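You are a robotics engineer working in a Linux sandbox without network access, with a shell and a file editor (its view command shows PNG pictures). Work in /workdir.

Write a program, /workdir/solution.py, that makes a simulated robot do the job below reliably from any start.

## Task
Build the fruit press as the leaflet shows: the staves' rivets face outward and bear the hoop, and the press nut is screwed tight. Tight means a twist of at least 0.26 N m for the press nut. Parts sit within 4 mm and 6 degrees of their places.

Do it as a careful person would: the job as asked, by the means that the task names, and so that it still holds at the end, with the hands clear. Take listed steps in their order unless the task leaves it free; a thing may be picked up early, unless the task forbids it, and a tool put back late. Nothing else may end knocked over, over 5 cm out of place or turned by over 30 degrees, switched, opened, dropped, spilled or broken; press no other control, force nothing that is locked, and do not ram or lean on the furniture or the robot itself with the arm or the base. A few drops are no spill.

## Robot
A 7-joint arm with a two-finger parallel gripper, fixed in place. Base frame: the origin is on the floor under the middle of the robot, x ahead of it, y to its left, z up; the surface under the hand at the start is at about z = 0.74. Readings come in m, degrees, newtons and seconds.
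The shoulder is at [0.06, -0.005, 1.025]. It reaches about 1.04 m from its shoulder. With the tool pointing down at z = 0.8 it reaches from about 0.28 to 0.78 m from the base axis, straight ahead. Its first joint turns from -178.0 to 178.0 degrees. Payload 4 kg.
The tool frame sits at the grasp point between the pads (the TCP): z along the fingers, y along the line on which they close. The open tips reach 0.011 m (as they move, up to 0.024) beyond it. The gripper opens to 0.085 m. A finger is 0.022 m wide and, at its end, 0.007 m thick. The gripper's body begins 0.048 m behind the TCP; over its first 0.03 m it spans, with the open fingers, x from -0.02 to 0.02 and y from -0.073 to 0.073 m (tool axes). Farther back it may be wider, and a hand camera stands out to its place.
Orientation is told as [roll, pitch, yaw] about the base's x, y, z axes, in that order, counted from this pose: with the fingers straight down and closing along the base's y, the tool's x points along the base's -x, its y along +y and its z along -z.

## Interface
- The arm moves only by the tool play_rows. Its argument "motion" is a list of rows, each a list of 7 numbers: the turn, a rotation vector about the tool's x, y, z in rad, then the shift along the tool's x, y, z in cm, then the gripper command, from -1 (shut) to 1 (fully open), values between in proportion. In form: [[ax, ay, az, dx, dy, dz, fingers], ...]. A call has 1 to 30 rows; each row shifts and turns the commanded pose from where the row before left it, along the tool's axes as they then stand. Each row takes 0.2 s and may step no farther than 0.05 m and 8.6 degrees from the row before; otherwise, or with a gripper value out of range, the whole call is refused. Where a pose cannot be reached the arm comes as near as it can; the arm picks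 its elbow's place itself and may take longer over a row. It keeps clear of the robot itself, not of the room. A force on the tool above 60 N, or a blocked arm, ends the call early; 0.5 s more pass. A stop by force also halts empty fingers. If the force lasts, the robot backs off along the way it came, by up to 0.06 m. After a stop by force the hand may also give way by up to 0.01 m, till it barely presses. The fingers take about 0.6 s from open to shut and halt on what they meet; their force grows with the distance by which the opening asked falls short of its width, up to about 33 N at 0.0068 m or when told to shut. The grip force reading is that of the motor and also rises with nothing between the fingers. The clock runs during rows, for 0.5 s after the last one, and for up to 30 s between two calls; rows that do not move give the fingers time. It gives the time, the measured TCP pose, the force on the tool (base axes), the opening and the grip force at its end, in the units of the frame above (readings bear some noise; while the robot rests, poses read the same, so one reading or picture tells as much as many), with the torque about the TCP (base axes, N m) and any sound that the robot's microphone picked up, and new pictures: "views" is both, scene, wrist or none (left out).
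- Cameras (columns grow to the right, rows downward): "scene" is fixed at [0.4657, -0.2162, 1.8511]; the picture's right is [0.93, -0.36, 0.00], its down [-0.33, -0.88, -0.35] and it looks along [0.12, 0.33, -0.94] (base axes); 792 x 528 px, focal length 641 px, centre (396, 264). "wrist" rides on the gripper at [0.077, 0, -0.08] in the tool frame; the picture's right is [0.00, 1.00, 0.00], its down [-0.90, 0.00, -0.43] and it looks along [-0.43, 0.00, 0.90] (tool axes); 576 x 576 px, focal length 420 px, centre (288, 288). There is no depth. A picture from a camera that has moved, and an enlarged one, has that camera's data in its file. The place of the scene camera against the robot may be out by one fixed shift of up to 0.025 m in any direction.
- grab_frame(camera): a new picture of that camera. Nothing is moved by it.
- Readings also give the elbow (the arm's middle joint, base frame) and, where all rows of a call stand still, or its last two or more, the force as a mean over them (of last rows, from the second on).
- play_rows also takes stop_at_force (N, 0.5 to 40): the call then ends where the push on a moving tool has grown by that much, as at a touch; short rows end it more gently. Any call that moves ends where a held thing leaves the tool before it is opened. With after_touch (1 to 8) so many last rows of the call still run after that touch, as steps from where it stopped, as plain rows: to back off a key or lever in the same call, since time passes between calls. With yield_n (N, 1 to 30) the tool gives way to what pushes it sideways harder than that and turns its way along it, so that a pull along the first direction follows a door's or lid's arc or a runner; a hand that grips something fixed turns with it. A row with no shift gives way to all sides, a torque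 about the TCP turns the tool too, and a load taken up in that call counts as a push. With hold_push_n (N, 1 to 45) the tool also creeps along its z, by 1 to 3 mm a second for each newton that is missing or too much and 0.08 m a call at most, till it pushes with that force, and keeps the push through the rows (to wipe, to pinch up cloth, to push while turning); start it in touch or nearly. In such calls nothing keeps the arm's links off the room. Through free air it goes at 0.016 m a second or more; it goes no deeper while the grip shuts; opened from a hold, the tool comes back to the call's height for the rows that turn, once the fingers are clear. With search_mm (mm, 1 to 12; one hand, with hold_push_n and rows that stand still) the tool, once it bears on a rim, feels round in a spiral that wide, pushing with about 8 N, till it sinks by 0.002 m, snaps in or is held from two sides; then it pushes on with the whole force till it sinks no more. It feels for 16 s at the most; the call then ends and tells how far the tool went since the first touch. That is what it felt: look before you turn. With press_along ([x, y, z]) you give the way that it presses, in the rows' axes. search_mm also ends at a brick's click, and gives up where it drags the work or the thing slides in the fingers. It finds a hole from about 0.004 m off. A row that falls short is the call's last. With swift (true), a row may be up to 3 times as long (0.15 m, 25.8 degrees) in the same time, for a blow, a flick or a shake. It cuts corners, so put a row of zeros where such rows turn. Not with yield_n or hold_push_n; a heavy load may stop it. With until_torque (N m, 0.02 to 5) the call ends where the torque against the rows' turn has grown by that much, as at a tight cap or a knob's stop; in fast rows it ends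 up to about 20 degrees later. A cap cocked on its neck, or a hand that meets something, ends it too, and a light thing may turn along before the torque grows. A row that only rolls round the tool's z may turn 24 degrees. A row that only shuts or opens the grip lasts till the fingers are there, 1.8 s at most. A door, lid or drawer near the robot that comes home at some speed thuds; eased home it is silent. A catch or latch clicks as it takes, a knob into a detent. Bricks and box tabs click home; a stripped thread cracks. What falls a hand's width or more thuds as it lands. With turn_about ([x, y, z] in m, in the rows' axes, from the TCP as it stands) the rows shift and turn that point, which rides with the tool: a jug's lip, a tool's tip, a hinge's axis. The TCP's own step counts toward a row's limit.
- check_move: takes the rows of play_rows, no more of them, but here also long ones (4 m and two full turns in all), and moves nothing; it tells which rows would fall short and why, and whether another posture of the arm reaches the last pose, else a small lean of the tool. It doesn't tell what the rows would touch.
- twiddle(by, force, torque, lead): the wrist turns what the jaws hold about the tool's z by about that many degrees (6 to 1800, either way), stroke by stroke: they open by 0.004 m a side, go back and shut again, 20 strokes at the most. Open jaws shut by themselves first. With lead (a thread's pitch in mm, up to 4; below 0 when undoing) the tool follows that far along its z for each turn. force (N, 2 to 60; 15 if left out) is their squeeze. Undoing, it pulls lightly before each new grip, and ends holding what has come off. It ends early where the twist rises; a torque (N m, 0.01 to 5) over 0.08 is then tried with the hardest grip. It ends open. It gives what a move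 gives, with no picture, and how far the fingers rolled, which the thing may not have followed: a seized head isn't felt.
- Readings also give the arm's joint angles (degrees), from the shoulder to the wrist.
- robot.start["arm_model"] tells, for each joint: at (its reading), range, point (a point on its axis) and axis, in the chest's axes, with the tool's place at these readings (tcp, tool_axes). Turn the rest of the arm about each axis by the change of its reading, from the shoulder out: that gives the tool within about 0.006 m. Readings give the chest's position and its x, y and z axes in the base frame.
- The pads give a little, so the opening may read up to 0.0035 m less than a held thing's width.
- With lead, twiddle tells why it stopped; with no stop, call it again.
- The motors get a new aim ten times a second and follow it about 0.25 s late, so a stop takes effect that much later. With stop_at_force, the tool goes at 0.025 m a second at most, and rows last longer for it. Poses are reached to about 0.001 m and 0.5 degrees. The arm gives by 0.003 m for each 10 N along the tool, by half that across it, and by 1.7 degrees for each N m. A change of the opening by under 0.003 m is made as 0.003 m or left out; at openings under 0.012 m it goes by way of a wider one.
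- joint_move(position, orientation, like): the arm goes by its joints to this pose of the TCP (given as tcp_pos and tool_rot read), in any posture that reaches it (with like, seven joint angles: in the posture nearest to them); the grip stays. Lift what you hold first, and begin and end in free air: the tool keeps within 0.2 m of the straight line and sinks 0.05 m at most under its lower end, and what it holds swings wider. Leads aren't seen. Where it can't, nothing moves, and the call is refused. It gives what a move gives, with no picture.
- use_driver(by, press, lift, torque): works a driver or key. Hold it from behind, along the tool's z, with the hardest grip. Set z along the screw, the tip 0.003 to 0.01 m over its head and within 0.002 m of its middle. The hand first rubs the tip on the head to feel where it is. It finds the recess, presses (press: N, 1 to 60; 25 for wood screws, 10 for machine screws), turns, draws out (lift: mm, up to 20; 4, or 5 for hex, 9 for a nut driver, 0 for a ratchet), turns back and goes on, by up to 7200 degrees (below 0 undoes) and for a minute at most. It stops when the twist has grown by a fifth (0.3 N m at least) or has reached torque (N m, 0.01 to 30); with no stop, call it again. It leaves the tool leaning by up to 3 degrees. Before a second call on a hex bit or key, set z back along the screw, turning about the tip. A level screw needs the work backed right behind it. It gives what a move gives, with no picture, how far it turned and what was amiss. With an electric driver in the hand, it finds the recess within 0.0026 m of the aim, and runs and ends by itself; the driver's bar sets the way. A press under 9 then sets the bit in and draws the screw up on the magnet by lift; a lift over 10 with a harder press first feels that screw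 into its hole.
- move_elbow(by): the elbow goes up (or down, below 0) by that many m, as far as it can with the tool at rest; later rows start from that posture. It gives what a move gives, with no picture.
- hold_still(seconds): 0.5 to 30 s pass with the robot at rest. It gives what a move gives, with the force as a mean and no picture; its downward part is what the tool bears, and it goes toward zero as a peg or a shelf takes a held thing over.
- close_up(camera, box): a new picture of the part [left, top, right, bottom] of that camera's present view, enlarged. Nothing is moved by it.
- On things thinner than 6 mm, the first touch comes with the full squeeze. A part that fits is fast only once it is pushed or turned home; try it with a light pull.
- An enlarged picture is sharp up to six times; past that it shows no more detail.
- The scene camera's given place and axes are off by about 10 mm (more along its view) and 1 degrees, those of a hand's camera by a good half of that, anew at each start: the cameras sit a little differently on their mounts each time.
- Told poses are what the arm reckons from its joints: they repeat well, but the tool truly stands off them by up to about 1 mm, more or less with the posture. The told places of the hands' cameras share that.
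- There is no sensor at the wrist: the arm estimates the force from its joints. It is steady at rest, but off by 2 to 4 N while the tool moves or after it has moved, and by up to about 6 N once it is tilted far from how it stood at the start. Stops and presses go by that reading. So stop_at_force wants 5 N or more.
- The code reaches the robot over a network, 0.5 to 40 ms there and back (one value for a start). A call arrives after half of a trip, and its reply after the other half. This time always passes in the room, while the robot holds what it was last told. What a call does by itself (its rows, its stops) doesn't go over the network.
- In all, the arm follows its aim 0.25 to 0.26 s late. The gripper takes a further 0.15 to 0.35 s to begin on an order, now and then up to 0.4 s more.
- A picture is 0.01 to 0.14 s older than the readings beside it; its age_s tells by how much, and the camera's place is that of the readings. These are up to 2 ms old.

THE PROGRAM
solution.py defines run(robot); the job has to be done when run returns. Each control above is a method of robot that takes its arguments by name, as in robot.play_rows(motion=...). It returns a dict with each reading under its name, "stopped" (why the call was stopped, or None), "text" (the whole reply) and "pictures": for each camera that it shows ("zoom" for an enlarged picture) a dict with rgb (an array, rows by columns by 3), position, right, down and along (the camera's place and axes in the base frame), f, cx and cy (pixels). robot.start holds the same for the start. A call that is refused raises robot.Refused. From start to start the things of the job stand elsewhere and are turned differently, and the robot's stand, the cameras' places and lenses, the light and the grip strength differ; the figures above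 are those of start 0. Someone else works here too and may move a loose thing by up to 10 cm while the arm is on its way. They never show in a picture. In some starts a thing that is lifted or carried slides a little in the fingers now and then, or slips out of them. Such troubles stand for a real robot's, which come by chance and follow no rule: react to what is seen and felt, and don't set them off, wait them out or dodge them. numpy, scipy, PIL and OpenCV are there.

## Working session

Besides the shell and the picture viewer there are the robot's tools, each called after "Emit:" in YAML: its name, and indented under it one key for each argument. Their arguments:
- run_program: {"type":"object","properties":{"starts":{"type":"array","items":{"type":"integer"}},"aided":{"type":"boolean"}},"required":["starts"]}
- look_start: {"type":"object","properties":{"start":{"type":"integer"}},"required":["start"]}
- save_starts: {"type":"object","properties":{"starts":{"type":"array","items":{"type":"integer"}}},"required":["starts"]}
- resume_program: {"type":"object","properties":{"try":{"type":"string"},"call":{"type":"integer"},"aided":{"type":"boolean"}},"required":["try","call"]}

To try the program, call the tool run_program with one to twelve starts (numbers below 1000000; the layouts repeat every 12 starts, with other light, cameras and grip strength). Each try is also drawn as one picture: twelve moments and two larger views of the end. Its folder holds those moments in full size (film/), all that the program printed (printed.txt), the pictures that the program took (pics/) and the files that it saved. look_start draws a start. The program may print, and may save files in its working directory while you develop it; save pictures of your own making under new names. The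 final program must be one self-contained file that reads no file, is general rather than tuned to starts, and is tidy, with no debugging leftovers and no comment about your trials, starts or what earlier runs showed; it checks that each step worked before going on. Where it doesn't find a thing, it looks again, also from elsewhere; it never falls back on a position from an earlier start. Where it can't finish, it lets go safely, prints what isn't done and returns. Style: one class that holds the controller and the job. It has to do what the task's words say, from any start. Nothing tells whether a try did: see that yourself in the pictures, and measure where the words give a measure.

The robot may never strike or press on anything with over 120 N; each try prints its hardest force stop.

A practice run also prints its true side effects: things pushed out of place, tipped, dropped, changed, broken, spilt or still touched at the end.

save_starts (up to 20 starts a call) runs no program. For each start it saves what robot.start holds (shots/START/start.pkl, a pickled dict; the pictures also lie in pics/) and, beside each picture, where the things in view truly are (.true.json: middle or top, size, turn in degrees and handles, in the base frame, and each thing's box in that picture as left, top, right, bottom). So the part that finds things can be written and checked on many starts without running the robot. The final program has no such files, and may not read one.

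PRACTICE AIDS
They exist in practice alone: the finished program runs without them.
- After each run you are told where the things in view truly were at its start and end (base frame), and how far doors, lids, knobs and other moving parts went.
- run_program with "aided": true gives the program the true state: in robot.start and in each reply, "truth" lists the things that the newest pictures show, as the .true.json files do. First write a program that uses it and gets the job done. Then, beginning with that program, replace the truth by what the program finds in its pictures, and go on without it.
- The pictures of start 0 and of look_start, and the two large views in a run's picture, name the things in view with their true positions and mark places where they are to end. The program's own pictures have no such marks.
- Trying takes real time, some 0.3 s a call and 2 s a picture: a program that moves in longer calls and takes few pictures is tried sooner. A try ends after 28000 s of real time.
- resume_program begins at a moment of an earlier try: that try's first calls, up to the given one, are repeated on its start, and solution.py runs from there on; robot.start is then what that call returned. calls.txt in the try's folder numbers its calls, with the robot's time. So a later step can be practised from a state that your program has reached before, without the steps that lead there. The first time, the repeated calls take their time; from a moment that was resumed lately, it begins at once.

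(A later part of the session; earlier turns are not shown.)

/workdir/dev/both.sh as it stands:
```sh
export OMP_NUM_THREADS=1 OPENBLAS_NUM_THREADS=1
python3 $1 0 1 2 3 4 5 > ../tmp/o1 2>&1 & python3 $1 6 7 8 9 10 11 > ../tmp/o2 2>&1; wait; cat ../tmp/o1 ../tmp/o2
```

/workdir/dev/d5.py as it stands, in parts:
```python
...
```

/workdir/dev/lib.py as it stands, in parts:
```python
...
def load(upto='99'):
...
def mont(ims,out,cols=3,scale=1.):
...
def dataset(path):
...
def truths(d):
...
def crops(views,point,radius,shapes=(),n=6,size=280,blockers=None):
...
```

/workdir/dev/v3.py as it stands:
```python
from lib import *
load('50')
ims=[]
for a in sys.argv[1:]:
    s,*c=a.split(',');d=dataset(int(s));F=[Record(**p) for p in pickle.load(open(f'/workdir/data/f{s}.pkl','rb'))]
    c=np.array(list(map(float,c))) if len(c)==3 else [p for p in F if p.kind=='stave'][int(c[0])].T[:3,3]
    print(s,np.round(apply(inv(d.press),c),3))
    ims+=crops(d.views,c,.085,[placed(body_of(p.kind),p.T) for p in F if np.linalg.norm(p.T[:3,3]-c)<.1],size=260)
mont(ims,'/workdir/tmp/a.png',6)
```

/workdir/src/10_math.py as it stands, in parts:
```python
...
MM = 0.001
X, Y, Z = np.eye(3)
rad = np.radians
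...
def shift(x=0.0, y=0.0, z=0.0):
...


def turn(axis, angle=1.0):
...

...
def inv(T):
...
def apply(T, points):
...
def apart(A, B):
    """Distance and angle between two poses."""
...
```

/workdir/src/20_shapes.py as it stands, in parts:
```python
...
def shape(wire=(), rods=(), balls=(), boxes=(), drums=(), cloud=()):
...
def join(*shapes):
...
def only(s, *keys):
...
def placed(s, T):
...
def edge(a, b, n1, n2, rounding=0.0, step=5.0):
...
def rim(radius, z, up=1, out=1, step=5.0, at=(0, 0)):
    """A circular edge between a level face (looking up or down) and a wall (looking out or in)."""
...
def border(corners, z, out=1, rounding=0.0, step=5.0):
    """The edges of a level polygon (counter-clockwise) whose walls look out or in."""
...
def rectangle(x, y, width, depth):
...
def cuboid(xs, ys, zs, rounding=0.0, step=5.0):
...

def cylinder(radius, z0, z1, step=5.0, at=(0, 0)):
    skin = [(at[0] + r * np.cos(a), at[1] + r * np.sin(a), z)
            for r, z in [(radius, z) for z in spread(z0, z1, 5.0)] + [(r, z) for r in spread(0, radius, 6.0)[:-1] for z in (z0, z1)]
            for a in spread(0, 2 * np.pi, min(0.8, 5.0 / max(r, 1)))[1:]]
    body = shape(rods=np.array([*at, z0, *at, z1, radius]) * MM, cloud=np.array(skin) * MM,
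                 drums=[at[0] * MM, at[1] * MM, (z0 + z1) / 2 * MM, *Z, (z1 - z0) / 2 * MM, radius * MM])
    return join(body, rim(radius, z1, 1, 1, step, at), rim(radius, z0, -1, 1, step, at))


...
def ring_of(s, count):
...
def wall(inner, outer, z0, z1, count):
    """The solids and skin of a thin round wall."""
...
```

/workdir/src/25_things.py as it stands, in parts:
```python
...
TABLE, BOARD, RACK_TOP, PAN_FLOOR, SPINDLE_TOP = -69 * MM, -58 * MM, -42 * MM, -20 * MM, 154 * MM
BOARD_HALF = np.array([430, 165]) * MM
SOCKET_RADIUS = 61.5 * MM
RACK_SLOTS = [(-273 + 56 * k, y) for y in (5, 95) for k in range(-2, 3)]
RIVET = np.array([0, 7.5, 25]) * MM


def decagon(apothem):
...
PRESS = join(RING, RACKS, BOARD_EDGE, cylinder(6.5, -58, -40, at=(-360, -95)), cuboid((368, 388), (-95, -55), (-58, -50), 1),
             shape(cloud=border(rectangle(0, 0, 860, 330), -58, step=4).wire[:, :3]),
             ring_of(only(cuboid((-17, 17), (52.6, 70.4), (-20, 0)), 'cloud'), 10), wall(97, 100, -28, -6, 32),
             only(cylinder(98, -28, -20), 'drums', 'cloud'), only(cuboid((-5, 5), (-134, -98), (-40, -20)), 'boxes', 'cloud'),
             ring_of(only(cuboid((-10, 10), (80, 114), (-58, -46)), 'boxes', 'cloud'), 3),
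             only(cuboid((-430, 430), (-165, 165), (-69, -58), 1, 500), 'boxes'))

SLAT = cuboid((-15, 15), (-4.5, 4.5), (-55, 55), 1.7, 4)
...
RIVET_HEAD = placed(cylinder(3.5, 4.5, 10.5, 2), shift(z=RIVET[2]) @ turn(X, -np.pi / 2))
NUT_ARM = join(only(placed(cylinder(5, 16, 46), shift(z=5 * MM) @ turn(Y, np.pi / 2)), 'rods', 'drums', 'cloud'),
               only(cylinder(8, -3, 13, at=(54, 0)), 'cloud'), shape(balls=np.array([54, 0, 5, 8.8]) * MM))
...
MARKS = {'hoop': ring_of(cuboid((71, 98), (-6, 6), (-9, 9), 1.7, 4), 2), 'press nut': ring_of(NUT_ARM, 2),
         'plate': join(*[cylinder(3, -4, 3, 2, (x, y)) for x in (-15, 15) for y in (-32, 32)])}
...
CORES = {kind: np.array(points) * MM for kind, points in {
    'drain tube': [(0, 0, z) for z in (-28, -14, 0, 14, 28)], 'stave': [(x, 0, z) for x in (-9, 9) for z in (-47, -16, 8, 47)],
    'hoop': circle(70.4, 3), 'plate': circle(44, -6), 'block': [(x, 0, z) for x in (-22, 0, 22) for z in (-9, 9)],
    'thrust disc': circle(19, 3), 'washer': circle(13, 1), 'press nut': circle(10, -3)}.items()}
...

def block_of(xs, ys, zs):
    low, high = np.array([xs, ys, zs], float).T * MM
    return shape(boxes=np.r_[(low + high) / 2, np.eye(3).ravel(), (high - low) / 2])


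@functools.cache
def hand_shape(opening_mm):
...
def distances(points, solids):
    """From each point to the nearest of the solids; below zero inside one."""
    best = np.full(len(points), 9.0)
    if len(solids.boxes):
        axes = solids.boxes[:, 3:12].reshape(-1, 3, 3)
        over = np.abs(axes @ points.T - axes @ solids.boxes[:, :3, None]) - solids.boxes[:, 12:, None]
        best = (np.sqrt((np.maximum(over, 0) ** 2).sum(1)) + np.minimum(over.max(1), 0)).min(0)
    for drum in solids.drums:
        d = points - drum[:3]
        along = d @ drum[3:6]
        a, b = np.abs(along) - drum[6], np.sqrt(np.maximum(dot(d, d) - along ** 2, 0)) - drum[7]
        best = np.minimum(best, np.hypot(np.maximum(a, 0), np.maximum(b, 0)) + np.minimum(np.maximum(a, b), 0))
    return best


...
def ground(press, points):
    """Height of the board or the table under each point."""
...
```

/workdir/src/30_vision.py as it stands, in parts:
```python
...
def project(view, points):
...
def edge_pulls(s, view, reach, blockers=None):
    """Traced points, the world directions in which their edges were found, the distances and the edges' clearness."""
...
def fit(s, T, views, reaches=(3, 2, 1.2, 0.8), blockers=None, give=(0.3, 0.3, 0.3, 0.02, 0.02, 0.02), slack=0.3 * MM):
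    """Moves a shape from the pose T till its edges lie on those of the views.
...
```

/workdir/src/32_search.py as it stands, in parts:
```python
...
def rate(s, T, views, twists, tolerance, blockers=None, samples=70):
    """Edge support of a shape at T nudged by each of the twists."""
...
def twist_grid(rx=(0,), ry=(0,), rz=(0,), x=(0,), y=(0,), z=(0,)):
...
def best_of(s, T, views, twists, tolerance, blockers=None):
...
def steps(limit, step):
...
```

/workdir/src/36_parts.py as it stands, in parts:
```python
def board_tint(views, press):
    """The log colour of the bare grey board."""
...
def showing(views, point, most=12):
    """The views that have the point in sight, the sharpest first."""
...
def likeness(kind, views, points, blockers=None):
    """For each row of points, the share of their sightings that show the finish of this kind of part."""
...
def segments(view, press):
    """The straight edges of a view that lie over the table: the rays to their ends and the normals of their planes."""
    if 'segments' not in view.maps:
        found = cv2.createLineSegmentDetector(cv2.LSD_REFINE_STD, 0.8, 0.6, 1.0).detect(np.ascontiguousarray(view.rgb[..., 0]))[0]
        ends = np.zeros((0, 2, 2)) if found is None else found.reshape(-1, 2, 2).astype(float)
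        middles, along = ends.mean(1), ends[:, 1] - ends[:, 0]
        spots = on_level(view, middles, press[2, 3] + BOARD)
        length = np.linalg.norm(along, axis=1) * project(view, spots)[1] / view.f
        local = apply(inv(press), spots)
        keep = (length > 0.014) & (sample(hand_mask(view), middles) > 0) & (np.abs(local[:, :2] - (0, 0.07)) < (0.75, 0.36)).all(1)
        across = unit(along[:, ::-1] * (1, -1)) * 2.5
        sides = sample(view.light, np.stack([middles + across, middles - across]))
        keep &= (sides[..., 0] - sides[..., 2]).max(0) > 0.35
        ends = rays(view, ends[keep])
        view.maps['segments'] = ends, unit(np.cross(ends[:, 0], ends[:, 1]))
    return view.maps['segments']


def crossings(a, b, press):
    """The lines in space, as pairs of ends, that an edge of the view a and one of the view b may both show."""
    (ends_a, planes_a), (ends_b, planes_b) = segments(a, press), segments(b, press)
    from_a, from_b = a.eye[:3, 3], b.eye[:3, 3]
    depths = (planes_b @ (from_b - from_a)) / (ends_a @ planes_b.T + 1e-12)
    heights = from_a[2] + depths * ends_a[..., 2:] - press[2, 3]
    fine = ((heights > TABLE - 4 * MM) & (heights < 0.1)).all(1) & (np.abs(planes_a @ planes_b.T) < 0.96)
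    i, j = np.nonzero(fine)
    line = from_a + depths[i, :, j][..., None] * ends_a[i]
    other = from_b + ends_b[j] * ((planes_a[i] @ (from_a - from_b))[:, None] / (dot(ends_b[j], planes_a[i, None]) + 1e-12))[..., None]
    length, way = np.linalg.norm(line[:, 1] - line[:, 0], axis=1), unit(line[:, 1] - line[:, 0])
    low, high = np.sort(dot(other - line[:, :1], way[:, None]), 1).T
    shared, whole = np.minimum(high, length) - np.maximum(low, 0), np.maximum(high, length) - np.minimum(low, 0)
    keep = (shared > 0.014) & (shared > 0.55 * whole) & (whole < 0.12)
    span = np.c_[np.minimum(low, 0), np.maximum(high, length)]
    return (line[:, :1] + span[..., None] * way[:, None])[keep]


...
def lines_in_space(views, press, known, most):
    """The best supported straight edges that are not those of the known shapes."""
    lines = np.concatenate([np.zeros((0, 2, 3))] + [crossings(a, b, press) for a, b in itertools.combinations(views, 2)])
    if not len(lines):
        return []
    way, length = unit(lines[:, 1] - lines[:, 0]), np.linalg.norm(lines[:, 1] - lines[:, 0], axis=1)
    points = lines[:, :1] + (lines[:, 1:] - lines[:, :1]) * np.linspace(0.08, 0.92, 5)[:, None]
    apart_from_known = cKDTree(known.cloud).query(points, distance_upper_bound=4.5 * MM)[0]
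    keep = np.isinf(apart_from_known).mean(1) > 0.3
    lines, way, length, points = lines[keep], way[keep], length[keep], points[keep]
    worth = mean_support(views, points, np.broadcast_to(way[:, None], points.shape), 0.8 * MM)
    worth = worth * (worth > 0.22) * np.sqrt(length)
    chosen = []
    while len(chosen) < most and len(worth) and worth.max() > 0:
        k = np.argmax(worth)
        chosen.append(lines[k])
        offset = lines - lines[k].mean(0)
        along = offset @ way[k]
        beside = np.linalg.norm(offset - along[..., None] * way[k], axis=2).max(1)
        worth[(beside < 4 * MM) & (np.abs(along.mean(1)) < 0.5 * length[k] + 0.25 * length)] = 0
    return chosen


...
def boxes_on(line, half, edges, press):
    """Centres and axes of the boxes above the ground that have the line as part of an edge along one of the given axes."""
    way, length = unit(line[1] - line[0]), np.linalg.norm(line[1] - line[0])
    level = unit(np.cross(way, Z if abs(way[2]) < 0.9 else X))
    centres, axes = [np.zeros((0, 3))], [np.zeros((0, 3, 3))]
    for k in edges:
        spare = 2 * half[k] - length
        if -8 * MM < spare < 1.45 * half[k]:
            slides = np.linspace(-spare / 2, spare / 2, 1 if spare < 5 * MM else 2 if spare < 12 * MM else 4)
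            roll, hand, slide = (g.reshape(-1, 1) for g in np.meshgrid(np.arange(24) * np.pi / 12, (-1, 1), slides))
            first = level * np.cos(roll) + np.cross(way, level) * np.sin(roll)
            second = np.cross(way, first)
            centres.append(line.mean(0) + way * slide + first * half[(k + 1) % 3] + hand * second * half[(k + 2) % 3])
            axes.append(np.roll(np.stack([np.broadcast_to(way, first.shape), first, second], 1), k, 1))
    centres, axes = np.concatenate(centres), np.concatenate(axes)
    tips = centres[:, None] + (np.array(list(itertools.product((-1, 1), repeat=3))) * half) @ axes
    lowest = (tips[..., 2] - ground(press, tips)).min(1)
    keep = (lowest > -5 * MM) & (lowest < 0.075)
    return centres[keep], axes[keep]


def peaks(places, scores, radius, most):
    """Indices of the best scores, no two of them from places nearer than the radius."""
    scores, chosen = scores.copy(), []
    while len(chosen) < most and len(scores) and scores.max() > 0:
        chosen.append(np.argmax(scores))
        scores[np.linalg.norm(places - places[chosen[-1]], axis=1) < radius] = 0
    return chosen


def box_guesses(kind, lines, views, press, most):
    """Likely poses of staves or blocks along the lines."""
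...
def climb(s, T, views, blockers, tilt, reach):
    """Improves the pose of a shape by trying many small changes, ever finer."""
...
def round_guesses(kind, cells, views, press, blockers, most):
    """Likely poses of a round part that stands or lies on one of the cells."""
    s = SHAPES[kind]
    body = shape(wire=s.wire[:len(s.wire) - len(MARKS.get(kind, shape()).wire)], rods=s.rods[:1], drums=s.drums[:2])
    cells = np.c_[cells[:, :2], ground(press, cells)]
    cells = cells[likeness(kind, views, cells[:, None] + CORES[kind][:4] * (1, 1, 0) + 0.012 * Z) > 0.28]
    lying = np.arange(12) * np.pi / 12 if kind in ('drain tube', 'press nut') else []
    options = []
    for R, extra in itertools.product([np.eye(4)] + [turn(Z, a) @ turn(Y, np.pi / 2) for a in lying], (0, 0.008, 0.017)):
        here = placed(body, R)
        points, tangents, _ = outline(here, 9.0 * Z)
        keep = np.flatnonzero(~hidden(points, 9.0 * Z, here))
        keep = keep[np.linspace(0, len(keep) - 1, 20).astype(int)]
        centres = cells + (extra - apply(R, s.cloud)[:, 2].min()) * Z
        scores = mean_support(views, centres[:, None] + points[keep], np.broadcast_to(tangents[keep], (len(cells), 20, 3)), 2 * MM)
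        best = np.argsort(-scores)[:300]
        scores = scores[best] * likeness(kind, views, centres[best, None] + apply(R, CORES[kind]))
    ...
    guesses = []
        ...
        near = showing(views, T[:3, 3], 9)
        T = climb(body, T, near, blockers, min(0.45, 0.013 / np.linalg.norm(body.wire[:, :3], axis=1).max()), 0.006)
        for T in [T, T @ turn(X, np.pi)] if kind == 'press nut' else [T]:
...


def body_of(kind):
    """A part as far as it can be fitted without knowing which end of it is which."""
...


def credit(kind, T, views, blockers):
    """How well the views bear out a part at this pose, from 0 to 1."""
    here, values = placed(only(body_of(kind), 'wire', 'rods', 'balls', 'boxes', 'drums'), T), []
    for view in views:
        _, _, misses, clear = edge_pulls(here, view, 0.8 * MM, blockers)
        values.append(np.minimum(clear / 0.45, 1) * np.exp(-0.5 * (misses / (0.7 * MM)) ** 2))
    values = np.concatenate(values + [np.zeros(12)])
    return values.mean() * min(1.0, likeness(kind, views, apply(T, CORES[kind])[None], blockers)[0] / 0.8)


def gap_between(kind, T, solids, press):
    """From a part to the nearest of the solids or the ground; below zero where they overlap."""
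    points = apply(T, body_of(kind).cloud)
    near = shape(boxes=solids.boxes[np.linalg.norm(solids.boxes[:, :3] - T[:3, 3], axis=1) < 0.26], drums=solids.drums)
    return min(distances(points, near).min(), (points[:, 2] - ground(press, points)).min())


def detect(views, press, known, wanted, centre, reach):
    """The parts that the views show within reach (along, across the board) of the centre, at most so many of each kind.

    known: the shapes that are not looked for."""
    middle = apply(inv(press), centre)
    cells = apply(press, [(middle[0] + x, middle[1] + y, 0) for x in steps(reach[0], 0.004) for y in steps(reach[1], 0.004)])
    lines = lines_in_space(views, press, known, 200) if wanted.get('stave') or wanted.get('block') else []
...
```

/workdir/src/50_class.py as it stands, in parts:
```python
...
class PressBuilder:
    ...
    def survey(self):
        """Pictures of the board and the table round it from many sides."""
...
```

View /workdir/tmp/a.png

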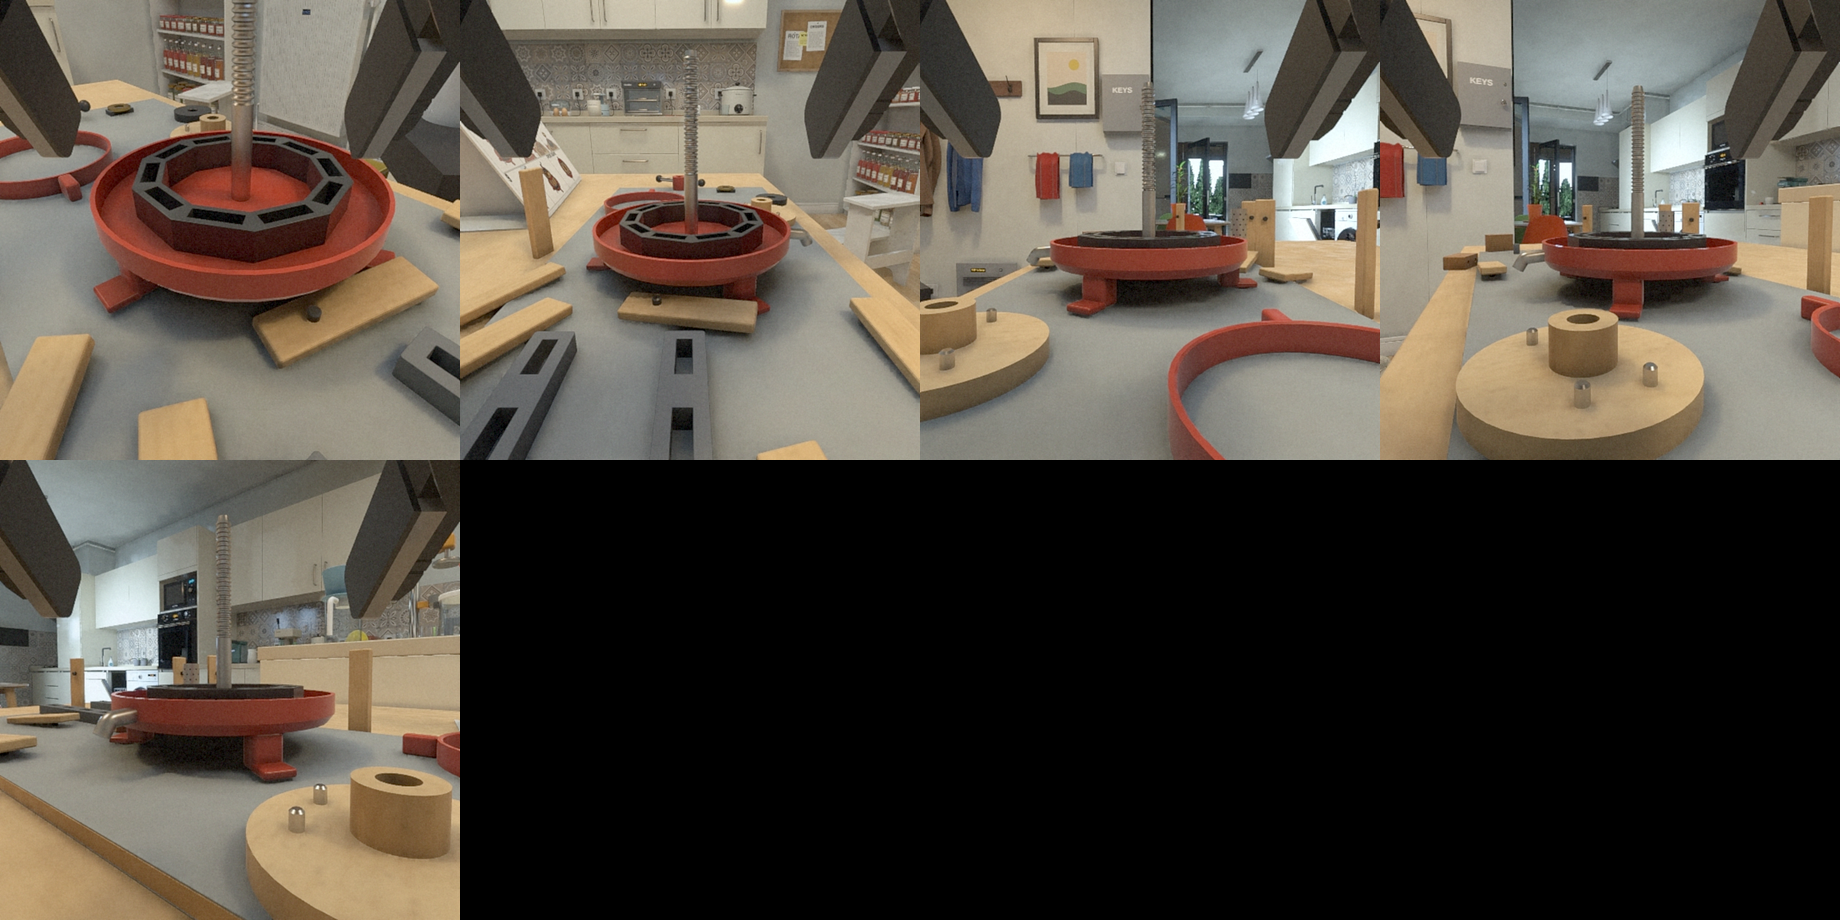

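```bash
cd /workdir/dev && cat > v5.py <<'E'
from lib import *
load('50')
d=dataset('/workdir/runs/009_start11/survey.pkl');ims=[]
foot=join(cuboid((-9,9),(80,113),(-58,-53),1,2),cuboid((-9,9),(72,92),(-58,-30),1,2))
S=join(ring_of(foot,3),rim(100,-6),rim(100,-22),rim(92,-30),border(decagon(70.4),-20,step=3),cylinder(7,-20,149,2),cylinder(5.5,149,154,2),cuboid((-6,6),(-134,-98),(-36,-14)))
for k,c,r in((0,(-.03,.06,-.03),.09),(0,(0,0,-.01),.06),(4,(.07,-.04,-.04),.05),(4,(0,-.11,-.03),.05),(3,(.07,-.04,-.04),.06),(4,(0,0,.14),.03)):
    v=d.views[k];v.rgb=(255*(v.rgb/255.)**.8).astype(np.uint8)
    im=crops([v],apply(d.press,c),r,[placed(S,d.press)],n=1,size=560)[0]
    p=project(v,d.press[:3,3]+np.outer([0,.05],Z))[0];a=np.degrees(np.arctan2(*(p[1]-p[0])*(1,-1)))
    ims.append(np.ascontiguousarray(np.rot90(im,int(round(a/90)))))
mont(ims,'/workdir/tmp/a.png',3)
E
python3 v5.py
```

```text
(no output)
```

View /workdir/tmp/a.png

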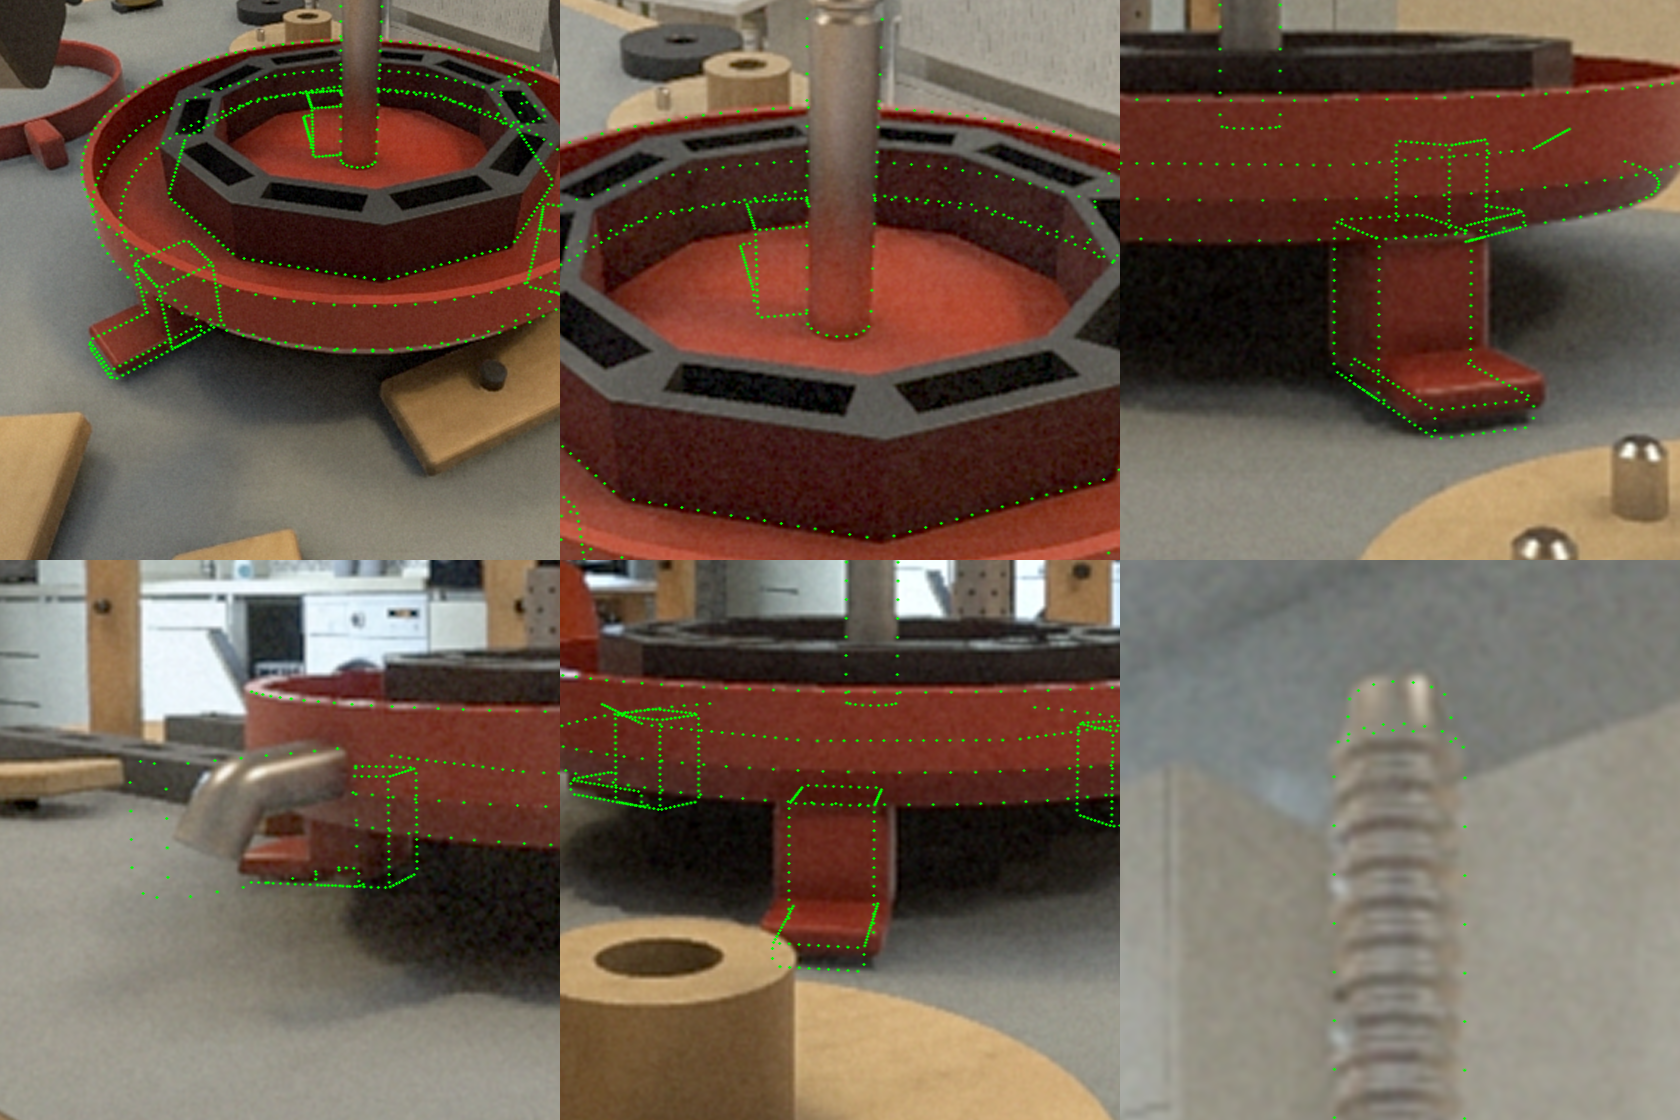

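```bash
cd /workdir
python3 - <<'E'
p='src/25_things.py';s=open(p).read()
s=s.replace("""wall(97, 100, -28, -6, 32),
             only(cylinder(98, -28, -20), 'drums', 'cloud'), only(cuboid((-5, 5), (-134, -98), (-40, -20)), 'boxes', 'cloud'),
             ring_of(only(cuboid((-10, 10), (80, 114), (-58, -46)), 'boxes', 'cloud'), 3),""","""wall(97, 100, -23, -6, 32),
             only(cylinder(94, -30, -20), 'drums', 'cloud'), only(cuboid((-5, 5), (-131, -98), (-32, -13)), 'boxes', 'cloud'),
             ring_of(only(join(cuboid((-12, 12), (92, 114), (-58, -50), 1), cuboid((-12, 12), (70, 92), (-58, -30), 1)), 'boxes', 'cloud'), 3),""")
open(p,'w').write(s)
p='src/36_parts.py';s=open(p).read()
a=s.index("def credit(");b=s.index("def gap_between(")
s=s[:a]+'''def credit(kind, T, views, blockers):
    """How well the views bear out a part at this pose, from 0 to 1. Either end of a stave counts for much."""
    here = placed(only(body_of(kind), 'wire', 'rods', 'balls', 'boxes', 'drums'), T)
    pulls = [edge_pulls(here, view, 0.8 * MM, blockers) for view in views]
    points, _, misses, clear = (np.concatenate(column) for column in zip(*pulls))
    values = np.minimum(clear / 0.45, 1) * np.exp(-0.5 * (misses / (0.7 * MM)) ** 2)
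    total = values.sum() / (len(values) + 12)
    if kind == 'stave':
        along = (points - T[:3, 3]) @ T[:3, 2]
        ends = [(values[end].sum() + 5 * total) / (end.sum() + 6) for end in (along > 0.0535, along < -0.0535)]
        total = 0.5 * total + 0.3 * min(ends) + 0.2 * max(ends)
    return total * min(1.0, likeness(kind, views, apply(T, CORES[kind])[None], blockers)[0] / 0.8)


def neighbours_of(T, views, blockers):
    """Other poses of a stave that share edges with this one: slid along its length, or across by one side."""
    ends = shape(wire=SLAT.wire[np.abs(SLAT.wire[:, 5]) < 0.5], boxes=SLAT.boxes)
    slid, _ = best_of(ends, T, views, np.c_[np.zeros((61, 3)), np.outer(steps(0.045, 0.0015), T[:3, 2])], 0.8 * MM, blockers)
    rolls = [slid @ shift(x) @ turn(Z, a) @ shift(-x) for x in (-0.015, 0.015) for a in rad([-14, 14])]
    return [slid, slid @ shift(y=0.007), slid @ shift(y=-0.007)] + rolls


'''+s[b:]
a=s.index("def detect(")
s=s[:a]+'''def candidate(kind, T, views, known, reaches=(2.5, 1.5, 1.0, 0.8)):
    near = showing(views, T[:3, 3]) or views
    T, _ = fit(body_of(kind), T, near, reaches, known)
    return Record(kind=kind, T=T, near=near, credit=credit(kind, T, near, known))


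def detect(views, press, known, wanted, centre, reach):
    """The parts that the views show within reach (along, across the board) of the centre, at most so many of each kind.

    known: the shapes that are not looked for."""
    middle = apply(inv(press), centre)
    cells = apply(press, [(middle[0] + x, middle[1] + y, 0) for x in steps(reach[0], 0.004) for y in steps(reach[1], 0.004)])
    lines = lines_in_space(views, press, known, 260) if wanted.get('stave') or wanted.get('block') else []
    options, found = [], []
    for kind, count in wanted.items():
        if count and kind in ('stave', 'block'):
            guesses = box_guesses(kind, lines, views, press, 14 + 11 * count)
        else:
            guesses = round_guesses(kind, cells, views, press, known, 5) if count else []
        options += [candidate(kind, T, views, known) for T in guesses]

    def possible(o):
        place = apply(inv(press), o.T[:3, 3])
        return ((np.abs(place - middle)[:2] < reach).all() and place[1] > TABLE_FRONT and wanted[o.kind] > sum(p.kind == o.kind for p in found)
                and gap_between(o.kind, o.T, known, press) > -2.8 * MM)

    options = [o for o in options if possible(o)]
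    while options:
        best = max(options, key=lambda o: o.credit)
        options = [o for o in options if o is not best]
        if best.kind == 'stave':
            others = [candidate('stave', T, views, known) for T in neighbours_of(best.T, best.near, known)]
            best = max([best] + [o for o in others if possible(o)], key=lambda o: o.credit)
        if best.credit < 0.36:
            break
        found.append(Record(kind=best.kind, T=best.T, credit=best.credit))
        known = join(known, placed(body_of(best.kind), best.T))
        options = [o for o in options if possible(o)]
        for o in options:
            if apart(o.T, best.T)[0] < 0.13:
                o.credit = credit(o.kind, o.T, o.near, known)
    return found
'''
s=s.replace("keep = (length > 0.014)","keep = (length > 0.013)").replace("worth * (worth > 0.22)","worth * (worth > 0.17)")
open(p,'w').write(s)
p='src/25_things.py';s=open(p).read()
s=s.replace("SOCKET_RADIUS = 61.5 * MM","TABLE_FRONT, SOCKET_RADIUS = -205 * MM, 61.5 * MM")
open(p,'w').write(s)
E
cd dev; cat > d6.py <<'E'
from lib import *
load('50')
for s in range(12):
    d=dataset(s)
    out=[]
    e=edge((-400,0,-69),(400,0,-69),Z,-Y,0,10)
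    vs=np.arange(-.30,-.18,.001)
    sc=rate(e,d.press@shift(y=-.2),d.views,np.c_[np.zeros((len(vs),3)),np.outer(vs+.2,d.press[:3,1])],.001)
    print(s,round(vs[np.argmax(sc)],3),round(sc.max(),2),end='; ')
E
python3 d6.py; echo; bash both.sh d5.py
```

```text
0 -0.209 0.55; 1 -0.209 0.59; 2 -0.209 0.62; 3 -0.209 0.66; 4 -0.209 0.56; 5 -0.209 0.7; 6 -0.209 0.57; 7 -0.209 0.61; 8 -0.209 0.5; 9 -0.209 0.57; 10 -0.209 0.6; 11 -0.209 0.56; 
0 45s 18 pl0.71 pr0.68 th0.68!!4 st0.63 st0.63 st0.61 st0.64 dr0.62 st0.60 bl0.59 st0.59 wa0.59 st0.58 bl0.55 st0.56 st0.55 ho0.53 st0.52 []
1 44s 18 th0.82 pl0.80 dr0.79 bl0.80 pr0.77 wa0.77 bl0.76 st0.74 st0.73 st0.73 st0.71 st0.70 st0.71 st0.67 st0.66 st0.62 ho0.62 st0.56 []
2 40s 18 bl0.78 pl0.75 bl0.75 st0.74 st0.71 st0.71 st0.71 wa0.69 dr0.69 th0.68 st0.68 st0.64 st0.63 pr0.62 st0.60 st0.62 st0.54 ho0.53 []
3 41s 17 bl0.72 st0.70 pl0.68 th0.68 st0.67 bl0.67 st0.65 dr0.64 st0.63 st0.63 st0.63 st0.63 wa0.62 st0.62 st0.56 st0.56 ho0.49 []
4 49s 18 th0.86 pr0.82 pl0.81 wa0.79 bl0.77 st0.77 st0.79 st0.77 dr0.76 st0.76 st0.76 st0.75 st0.68 st0.67 bl0.77 st0.72 st0.71 ho0.63 []
5 42s 18 bl0.84 pl0.82 th0.81 st0.79 bl0.80 dr0.78 st0.76 st0.76 wa0.75 st0.74 pr0.74 st0.73 st0.71 st0.68 st0.73 st0.65 ho0.59 st0.49 []
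6 39s 18 bl0.78 bl0.72 st0.72 th0.72 st0.69 pl0.68 st0.67 st0.65 st0.65 pr0.62 st0.62 wa0.61 st0.57 st0.56 dr0.56 ho0.53 st0.50 st0.44!!10 [('stave', [0.359, -0.143, 0.752])]
7 42s 18 dr0.80 bl0.80 bl0.79 pl0.78 th0.77 st0.76 st0.75 st0.74 st0.75 st0.73 st0.73 wa0.72 st0.71 pr0.71 st0.68 st0.67 st0.62 ho0.59 []
8 39s 18 bl0.80 bl0.77 st0.75 pl0.74 dr0.73 st0.72 st0.68 st0.69 th0.68 wa0.67 pr0.64 st0.64 st0.62 st0.60 st0.59 st0.69 ho0.57 st0.49 []
9 43s 18 st0.80 pl0.79 st0.79 th0.78 bl0.75 st0.75 st0.74 dr0.74 pr0.74 wa0.72 st0.71 st0.70 st0.70 st0.70 bl0.74 st0.68 st0.63 ho0.57 []
10 48s 18 st0.72 pl0.71 th0.71 bl0.70 wa0.69 bl0.68 st0.69 dr0.68 st0.68 st0.67 st0.66 st0.66 pr0.65 st0.63 st0.63 st0.62 st0.60 ho0.59 []
11 40s 18 pl0.74 th0.74 bl0.73 bl0.73 st0.73 st0.71 pr0.69 wa0.68 st0.65 dr0.65 st0.64 st0.63 st0.63 st0.54 ho0.52 st0.52 st0.63 st0.39!!11 [('stave', [0.315, 0.441, 0.763])]
```

```bash
cd /workdir && python3 - <<'E'
p='src/36_parts.py';s=open(p).read()
s=s.replace("(points[:, 2] - ground(press, points)).min())","points[:, 2].min() - press[2, 3] - TABLE)")
s=s.replace("""    lowest = (tips[..., 2] - ground(press, tips)).min(1)
    keep = (lowest > -5 * MM) & (lowest < 0.075)
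""","""    lowest = tips[..., 2].min(1) - press[2, 3] - TABLE
    keep = (lowest > -5 * MM) & (lowest < 0.085) & (centres[:, 2] > ground(press, centres))
""")
open(p,'w').write(s)
p='src/25_things.py';s=open(p).read()
s=s.replace("-205 * MM","-209 * MM")
s=s.replace("shape(cloud=border(rectangle(0, 0, 860, 330), -58, step=4).wire[:, :3]),","shape(cloud=join(border(rectangle(0, 0, 860, 330), -58, step=4), edge((-700, -209, -69), (700, -209, -69), Z, -Y)).wire[:, :3]),")
open(p,'w').write(s)
E
cd dev; cat > d7.py <<'E'
from lib import *
load('50')
for s,c in ((6,[0.359, -0.143, 0.752]),(11,[0.315, 0.441, 0.763])):
    d=dataset(s);W=placed(PRESS,d.press);grey=board_tint(d.views,d.press)
    for v in d.views:v.grey=grey
    print([t for k,c_,t in truths(d) if np.linalg.norm(c_-c)<.002])
    L=lines_in_space(d.views,d.press,W,260)
    L=[l for l in L if np.linalg.norm(l.mean(0)-c)<.06];print(len(L))
    G=box_guesses('stave',L,d.views,d.press,12)
    for T in G:
        o=candidate('stave',T,d.views,W);print(np.round((o.T[:3,3]-c)*1000),round(o.credit,2),np.round(o.T[2,:3],2),round(gap_between('stave',o.T,W,d.press)*1000,1),np.round(likeness('stave',o.near,apply(o.T,CORES['stave'])[None],W),2))
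d=dataset(3);W=placed(PRESS,d.press);grey=board_tint(d.views,d.press)
for v in d.views:v.grey=grey
cells=apply(d.press,[(.47+x,-.05+y,0) for x in steps(.1,.004) for y in steps(.1,.004)])
for T in round_guesses('press nut',cells,d.views,d.press,W,5):
    o=candidate('press nut',T,d.views,W);print(np.round(apply(inv(d.press),o.T[:3,3])*1000),round(o.credit,2),np.round(o.T[2,:3],2),round(gap_between('press nut',o.T,W,d.press)*1000,1))
E
python3 d7.py
```

```text
[{'name': 'press stave', 'centre': [0.359, -0.143, 0.752], 'size': [0.03, 0.015, 0.11], 'yaw': 48.0, 'tilt': 73, 'foot_top_z': [0.729, 0.775]}]
8
[ 3. -3.  4.] 0.41 [0.01 0.96 0.29] -4.1 [1.]
[-1.  1.  6.] 0.48 [0.26 0.92 0.29] -4.9 [1.]
[ 2. -2.  7.] 0.38 [-0.27  0.92  0.29] -4.7 [1.]
[ 6. -6.  5.] 0.36 [0.01 0.96 0.29] -2.7 [0.72]
[-2.  1. 10.] 0.42 [-0.05  0.96  0.29] 1.5 [0.95]
[ 12. -11.   7.] 0.37 [0.   0.96 0.3 ] -0.6 [0.73]
[22. 68. 14.] 0.33 [-0.41  0.91  0.01] 16.4 [1.]
[ 6. -5.  8.] 0.32 [-0.27  0.92  0.29] -3.2 [0.8]
[-1. -2. 13.] 0.32 [0.61 0.74 0.29] -2.5 [0.95]
[ 5. 51. 14.] 0.35 [-0.41  0.91  0.01] 16.5 [1.]
[-5. -1. 16.] 0.36 [0.8  0.53 0.29] -1.2 [0.94]
[-26.  20.  15.] 0.34 [-0.4   0.92 -0.  ] 17.6 [1.]
[{'name': 'press stave', 'centre': [0.315, 0.441, 0.763], 'size': [0.03, 0.015, 0.11], 'yaw': -60.0, 'tilt': 94, 'foot_top_z': [0.751, 0.775]}]
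5
[-0.  0. -3.] 0.6 [0.1  0.99 0.06] 0.1 [0.7]
[-1. -0. -0.] 0.44 [-0.21  0.98  0.06] -0.6 [0.75]
[-2.  2. -8.] 0.43 [-0.29  0.96  0.06] -5.0 [0.82]
[470. -85. -52.] 0.32 [-0.35  0.    0.94] -8.1
[470. -85. -52.] 0.3 [ 0.33  0.04 -0.94] -16.1
[467. -80. -49.] 0.28 [-0.58 -0.19  0.79] -18.4
[467. -80. -50.] 0.27 [-0.53  0.27 -0.81] -24.1
[449. -77. -48.] 0.24 [-0.32 -0.9   0.31] -5.4
[449. -78. -48.] 0.13 [-0.05 -0.95 -0.3 ] 1.0
[470. -84. -52.] 0.34 [-0.23  0.01  0.97] -1.8
[470. -85. -52.] 0.31 [ 0.27  0.01 -0.96] -12.6
[ 456. -114.  -49.] 0.0 [ 0.71 -0.45  0.54] -26.8
[ 456. -114.  -49.] 0.01 [ 0.35  0.77 -0.54] -12.2
```

```bash
cd /workdir && python3 - <<'E'
p='src/36_parts.py';s=open(p).read()
s=s.replace("""    return min(distances(points, near).min(), points[:, 2].min() - press[2, 3] - TABLE)""","""    return distances(points, near).min()""")
s=s.replace("def gap_between(kind, T, solids, press):","def gap_between(kind, T, solids):").replace("solids or the ground; below","solids; below")
s=s.replace("""    near = shape(boxes=solids.boxes[np.linalg.norm(solids.boxes[:, :3] - T[:3, 3], axis=1) < 0.26], drums=solids.drums)
""","""    far = np.linalg.norm(solids.boxes[:, :3] - T[:3, 3], axis=1) - np.linalg.norm(solids.boxes[:, 12:], axis=1)
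    near = shape(boxes=solids.boxes[far < 0.11], drums=solids.drums)
""")
s=s.replace("gap_between(o.kind, o.T, known, press)","gap_between(o.kind, o.T, known)")
s=s.replace("""    lowest = tips[..., 2].min(1) - press[2, 3] - TABLE
    keep = (lowest > -5 * MM) & (lowest < 0.085) & (centres[:, 2] > ground(press, centres))
""","""    lowest = np.where(apply(inv(press), tips)[..., 1] > TABLE_FRONT, tips[..., 2] - press[2, 3] - TABLE, 0).min(1)
    keep = (lowest > -5 * MM) & (lowest < 0.085) & (centres[:, 2] > ground(press, centres))
""")
s=s.replace("heights > TABLE - 4 * MM","heights > TABLE - 12 * MM")
s=s.replace('''    """Indices of the best scores, no two of them from places nearer than the radius."""''','''    """Indices of the best scores, no two of them from places nearer than the radius, and not too many from one spot."""''')
s=s.replace("""        scores[np.linalg.norm(places - places[chosen[-1]], axis=1) < radius] = 0
""","""        away = np.linalg.norm(places - places[chosen[-1]], axis=1)
        scores *= (away >= radius) * np.where(away < 0.035, 0.88, 1.0)
""")
s=s.replace("if kind in ('drain tube', 'press nut') else []","if kind == 'drain tube' else []")
a=s.index("        T = climb(body, T, near");b=s.index("def body_of")
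s=s[:a]+'''        if kind != 'press nut':
            T = climb(body, T, near, blockers, min(0.45, 0.013 / np.linalg.norm(body.wire[:, :3], axis=1).max()), 0.006)
        if kind in MARKS:
            spins = np.c_[np.outer(rad(np.arange(0, 180, 2.5)), T[:3, 2]), np.zeros((72, 3))]
            T, _ = best_of(MARKS[kind], T, near, spins, (2.5 if kind == 'press nut' else 1.2) * MM)
        if kind == 'press nut':
            T = climb(MARKS[kind], T, near, blockers, 0.2, 0.008) @ shift(z=NUT_BAR)
            rolls = [T @ turn(X, a) @ shift(z=-NUT_BAR) for a in np.arange(24) * np.pi / 12]
            guesses += sorted(rolls, key=lambda T: -rate(body, T, near, twist_grid(), 1.5 * MM)[0])[:3]
        else:
            guesses.append(T)
    return guesses


'''+s[b:]
open(p,'w').write(s)
p='src/25_things.py';s=open(p).read()
s=s.replace("""only(cuboid((-430, 430), (-165, 165), (-69, -58), 1, 500), 'boxes'))""","""block_of((-430, 430), (-165, 165), (-69, -58)), block_of((-800, 800), (-209, 500), (-100, -69)))""")
s=s.replace("RIVET = np.array([0, 7.5, 25]) * MM","RIVET = np.array([0, 7.5, 25]) * MM\nNUT_BAR = 5 * MM").replace("shift(z=5 * MM) @ turn(Y","shift(z=NUT_BAR) @ turn(Y")
a=s.index("def block_of(");b=s.index("@functools.cache")
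blk=s[a:b];s=s[:a]+s[b:]
open(p,'w').write(s)
p='src/20_shapes.py';s=open(p).read()
s=s.replace("def cylinder(",blk+"def cylinder(")
open(p,'w').write(s)
E
cd dev; bash both.sh d5.py
```

```text
0 38s 18 pl0.71 pr0.68 th0.68!!4 st0.63 st0.63 st0.62 st0.64 dr0.62 st0.60 bl0.59 st0.59 wa0.59 st0.58 bl0.55 st0.56 st0.55 ho0.53 st0.52 []
1 38s 18 th0.82 pl0.80 dr0.79 bl0.80 pr0.78 wa0.77 bl0.76 st0.74 st0.73 st0.73 st0.71 st0.70 st0.71 st0.67 st0.66 st0.62 ho0.62 st0.56 []
2 35s 18 bl0.78 pl0.75 bl0.75 th0.73 st0.74 st0.71 st0.71 st0.71 wa0.69 dr0.69 st0.69 pr0.64 st0.64 st0.63 st0.60 st0.62 st0.58 ho0.53 []
3 38s 18 bl0.73 st0.70 pl0.68 th0.68 bl0.67 st0.67 dr0.64 st0.63 st0.63 st0.63 st0.63 st0.63 wa0.62 st0.62 pr0.56 st0.56 st0.56 ho0.49 []
4 45s 18 th0.85 pr0.82 pl0.81 wa0.79 st0.78 st0.79 bl0.77 st0.77 dr0.76 st0.76 st0.76 st0.75 st0.68 st0.67 bl0.77 st0.72 st0.71 ho0.63 []
5 37s 18 bl0.84 pl0.82 th0.81 st0.79 bl0.80 dr0.78 st0.76 st0.76 pr0.74 wa0.74 st0.74 st0.73 st0.71 st0.68 st0.74 st0.65 ho0.59 st0.49 []
6 33s 18 bl0.78 bl0.72 st0.72 th0.72 st0.71 st0.70 pl0.68 st0.67 st0.66 st0.65 st0.62 wa0.61 pr0.61 st0.57 st0.57 dr0.56 ho0.53 st0.52 []
7 36s 18 dr0.80 bl0.80 bl0.79 pl0.78 th0.77 st0.76 st0.75 st0.74 st0.73 st0.73 wa0.72 pr0.71 st0.71 st0.68 st0.67 st0.62 ho0.59 st0.50!!759 [('stave', [0.196, 0.679, 0.795])]
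8 34s 18 bl0.80 bl0.77 st0.75 pl0.74 dr0.73 st0.73 st0.68 st0.69 th0.68 wa0.67 pr0.65 st0.64 st0.62 st0.60 st0.59 st0.69 ho0.57 st0.49 []
9 38s 18 st0.80 pl0.79 st0.79 th0.78 bl0.75 st0.74 st0.74 dr0.74 pr0.74 wa0.72 st0.71 st0.71 st0.70 st0.70 bl0.74 st0.68 st0.63 ho0.57 []
10 44s 18 st0.72 pl0.71 th0.71 bl0.70 wa0.69 bl0.68 st0.69 dr0.68 st0.68 st0.67 pr0.66 st0.66 st0.66 st0.63 st0.63 st0.62 st0.60 ho0.59 []
11 36s 18 th0.76 pl0.74 bl0.74 bl0.73 st0.73 st0.71 pr0.69 wa0.68 st0.66 dr0.65 st0.64 st0.63 st0.63 st0.61 st0.54 st0.52 ho0.52 st0.63 []
```

```bash
cd /workdir/dev; python3 v3.py 7,0.196,0.679,0.795 7,9 0,0.868,-0.286,0.746; cat > d7.py <<'E'
from lib import *
load('50')
for s,c in ((7,[0.196, 0.679, 0.795]),):
    d=dataset(s);W=placed(PRESS,d.press);grey=board_tint(d.views,d.press)
    for v in d.views:v.grey=grey
    L=lines_in_space(d.views,d.press,W,600);print(len(L),[i for i,l in enumerate(L) if np.linalg.norm(l.mean(0)-c)<.04])
    G=box_guesses('stave',L[:260],d.views,d.press,400)
    for i,T in enumerate(G):
      if np.linalg.norm(T[:3,3]-c)<.03:
        o=candidate('stave',T,d.views,W);print(i,np.round((o.T[:3,3]-c)*1000),round(o.credit,2),np.round(o.T[2,:3],2),round(gap_between('stave',o.T,W)*1000,1),np.round(likeness('stave',o.near,apply(o.T,CORES['stave'])[None],W),2))
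E
python3 d7.py
```

```text
7 [-0.452 -0.012 -0.013]
7 [ 0.615 -0.032  0.052]
0 [ 0.505 -0.119 -0.062]
600 [22, 40, 47, 50, 246, 413, 533, 554]
7 [-2.  3. -2.] 0.46 [-0.  0.  1.] -1.4 [1.]
14 [-2.  3.  5.] 0.42 [-0. -0.  1.] 5.5 [0.98]
28 [-2.  3. 16.] 0.39 [-0. -0.  1.] 16.1 [0.97]
42 [ 1.  0. -0.] 0.41 [ 0. -0. -1.] 0.2 [0.97]
115 [-4.  4. 23.] 0.37 [-0.  0.  1.] 23.1 [0.92]
183 [-8.  5.  4.] 0.35 [-0. -0.  1.] 4.8 [0.96]
224 [-4.  5. -1.] 0.39 [ 0. -0. -1.] -0.4 [0.98]
292 [-6.  5. -7.] 0.36 [ 0.   -0.01  1.  ] -6.7 [0.98]
334 [ 1. -0.  3.] 0.39 [-0.  0.  1.] 3.7 [0.94]
389 [-16.   4.  -1.] 0.41 [ 0. -0.  1.] -0.1 [1.]
```

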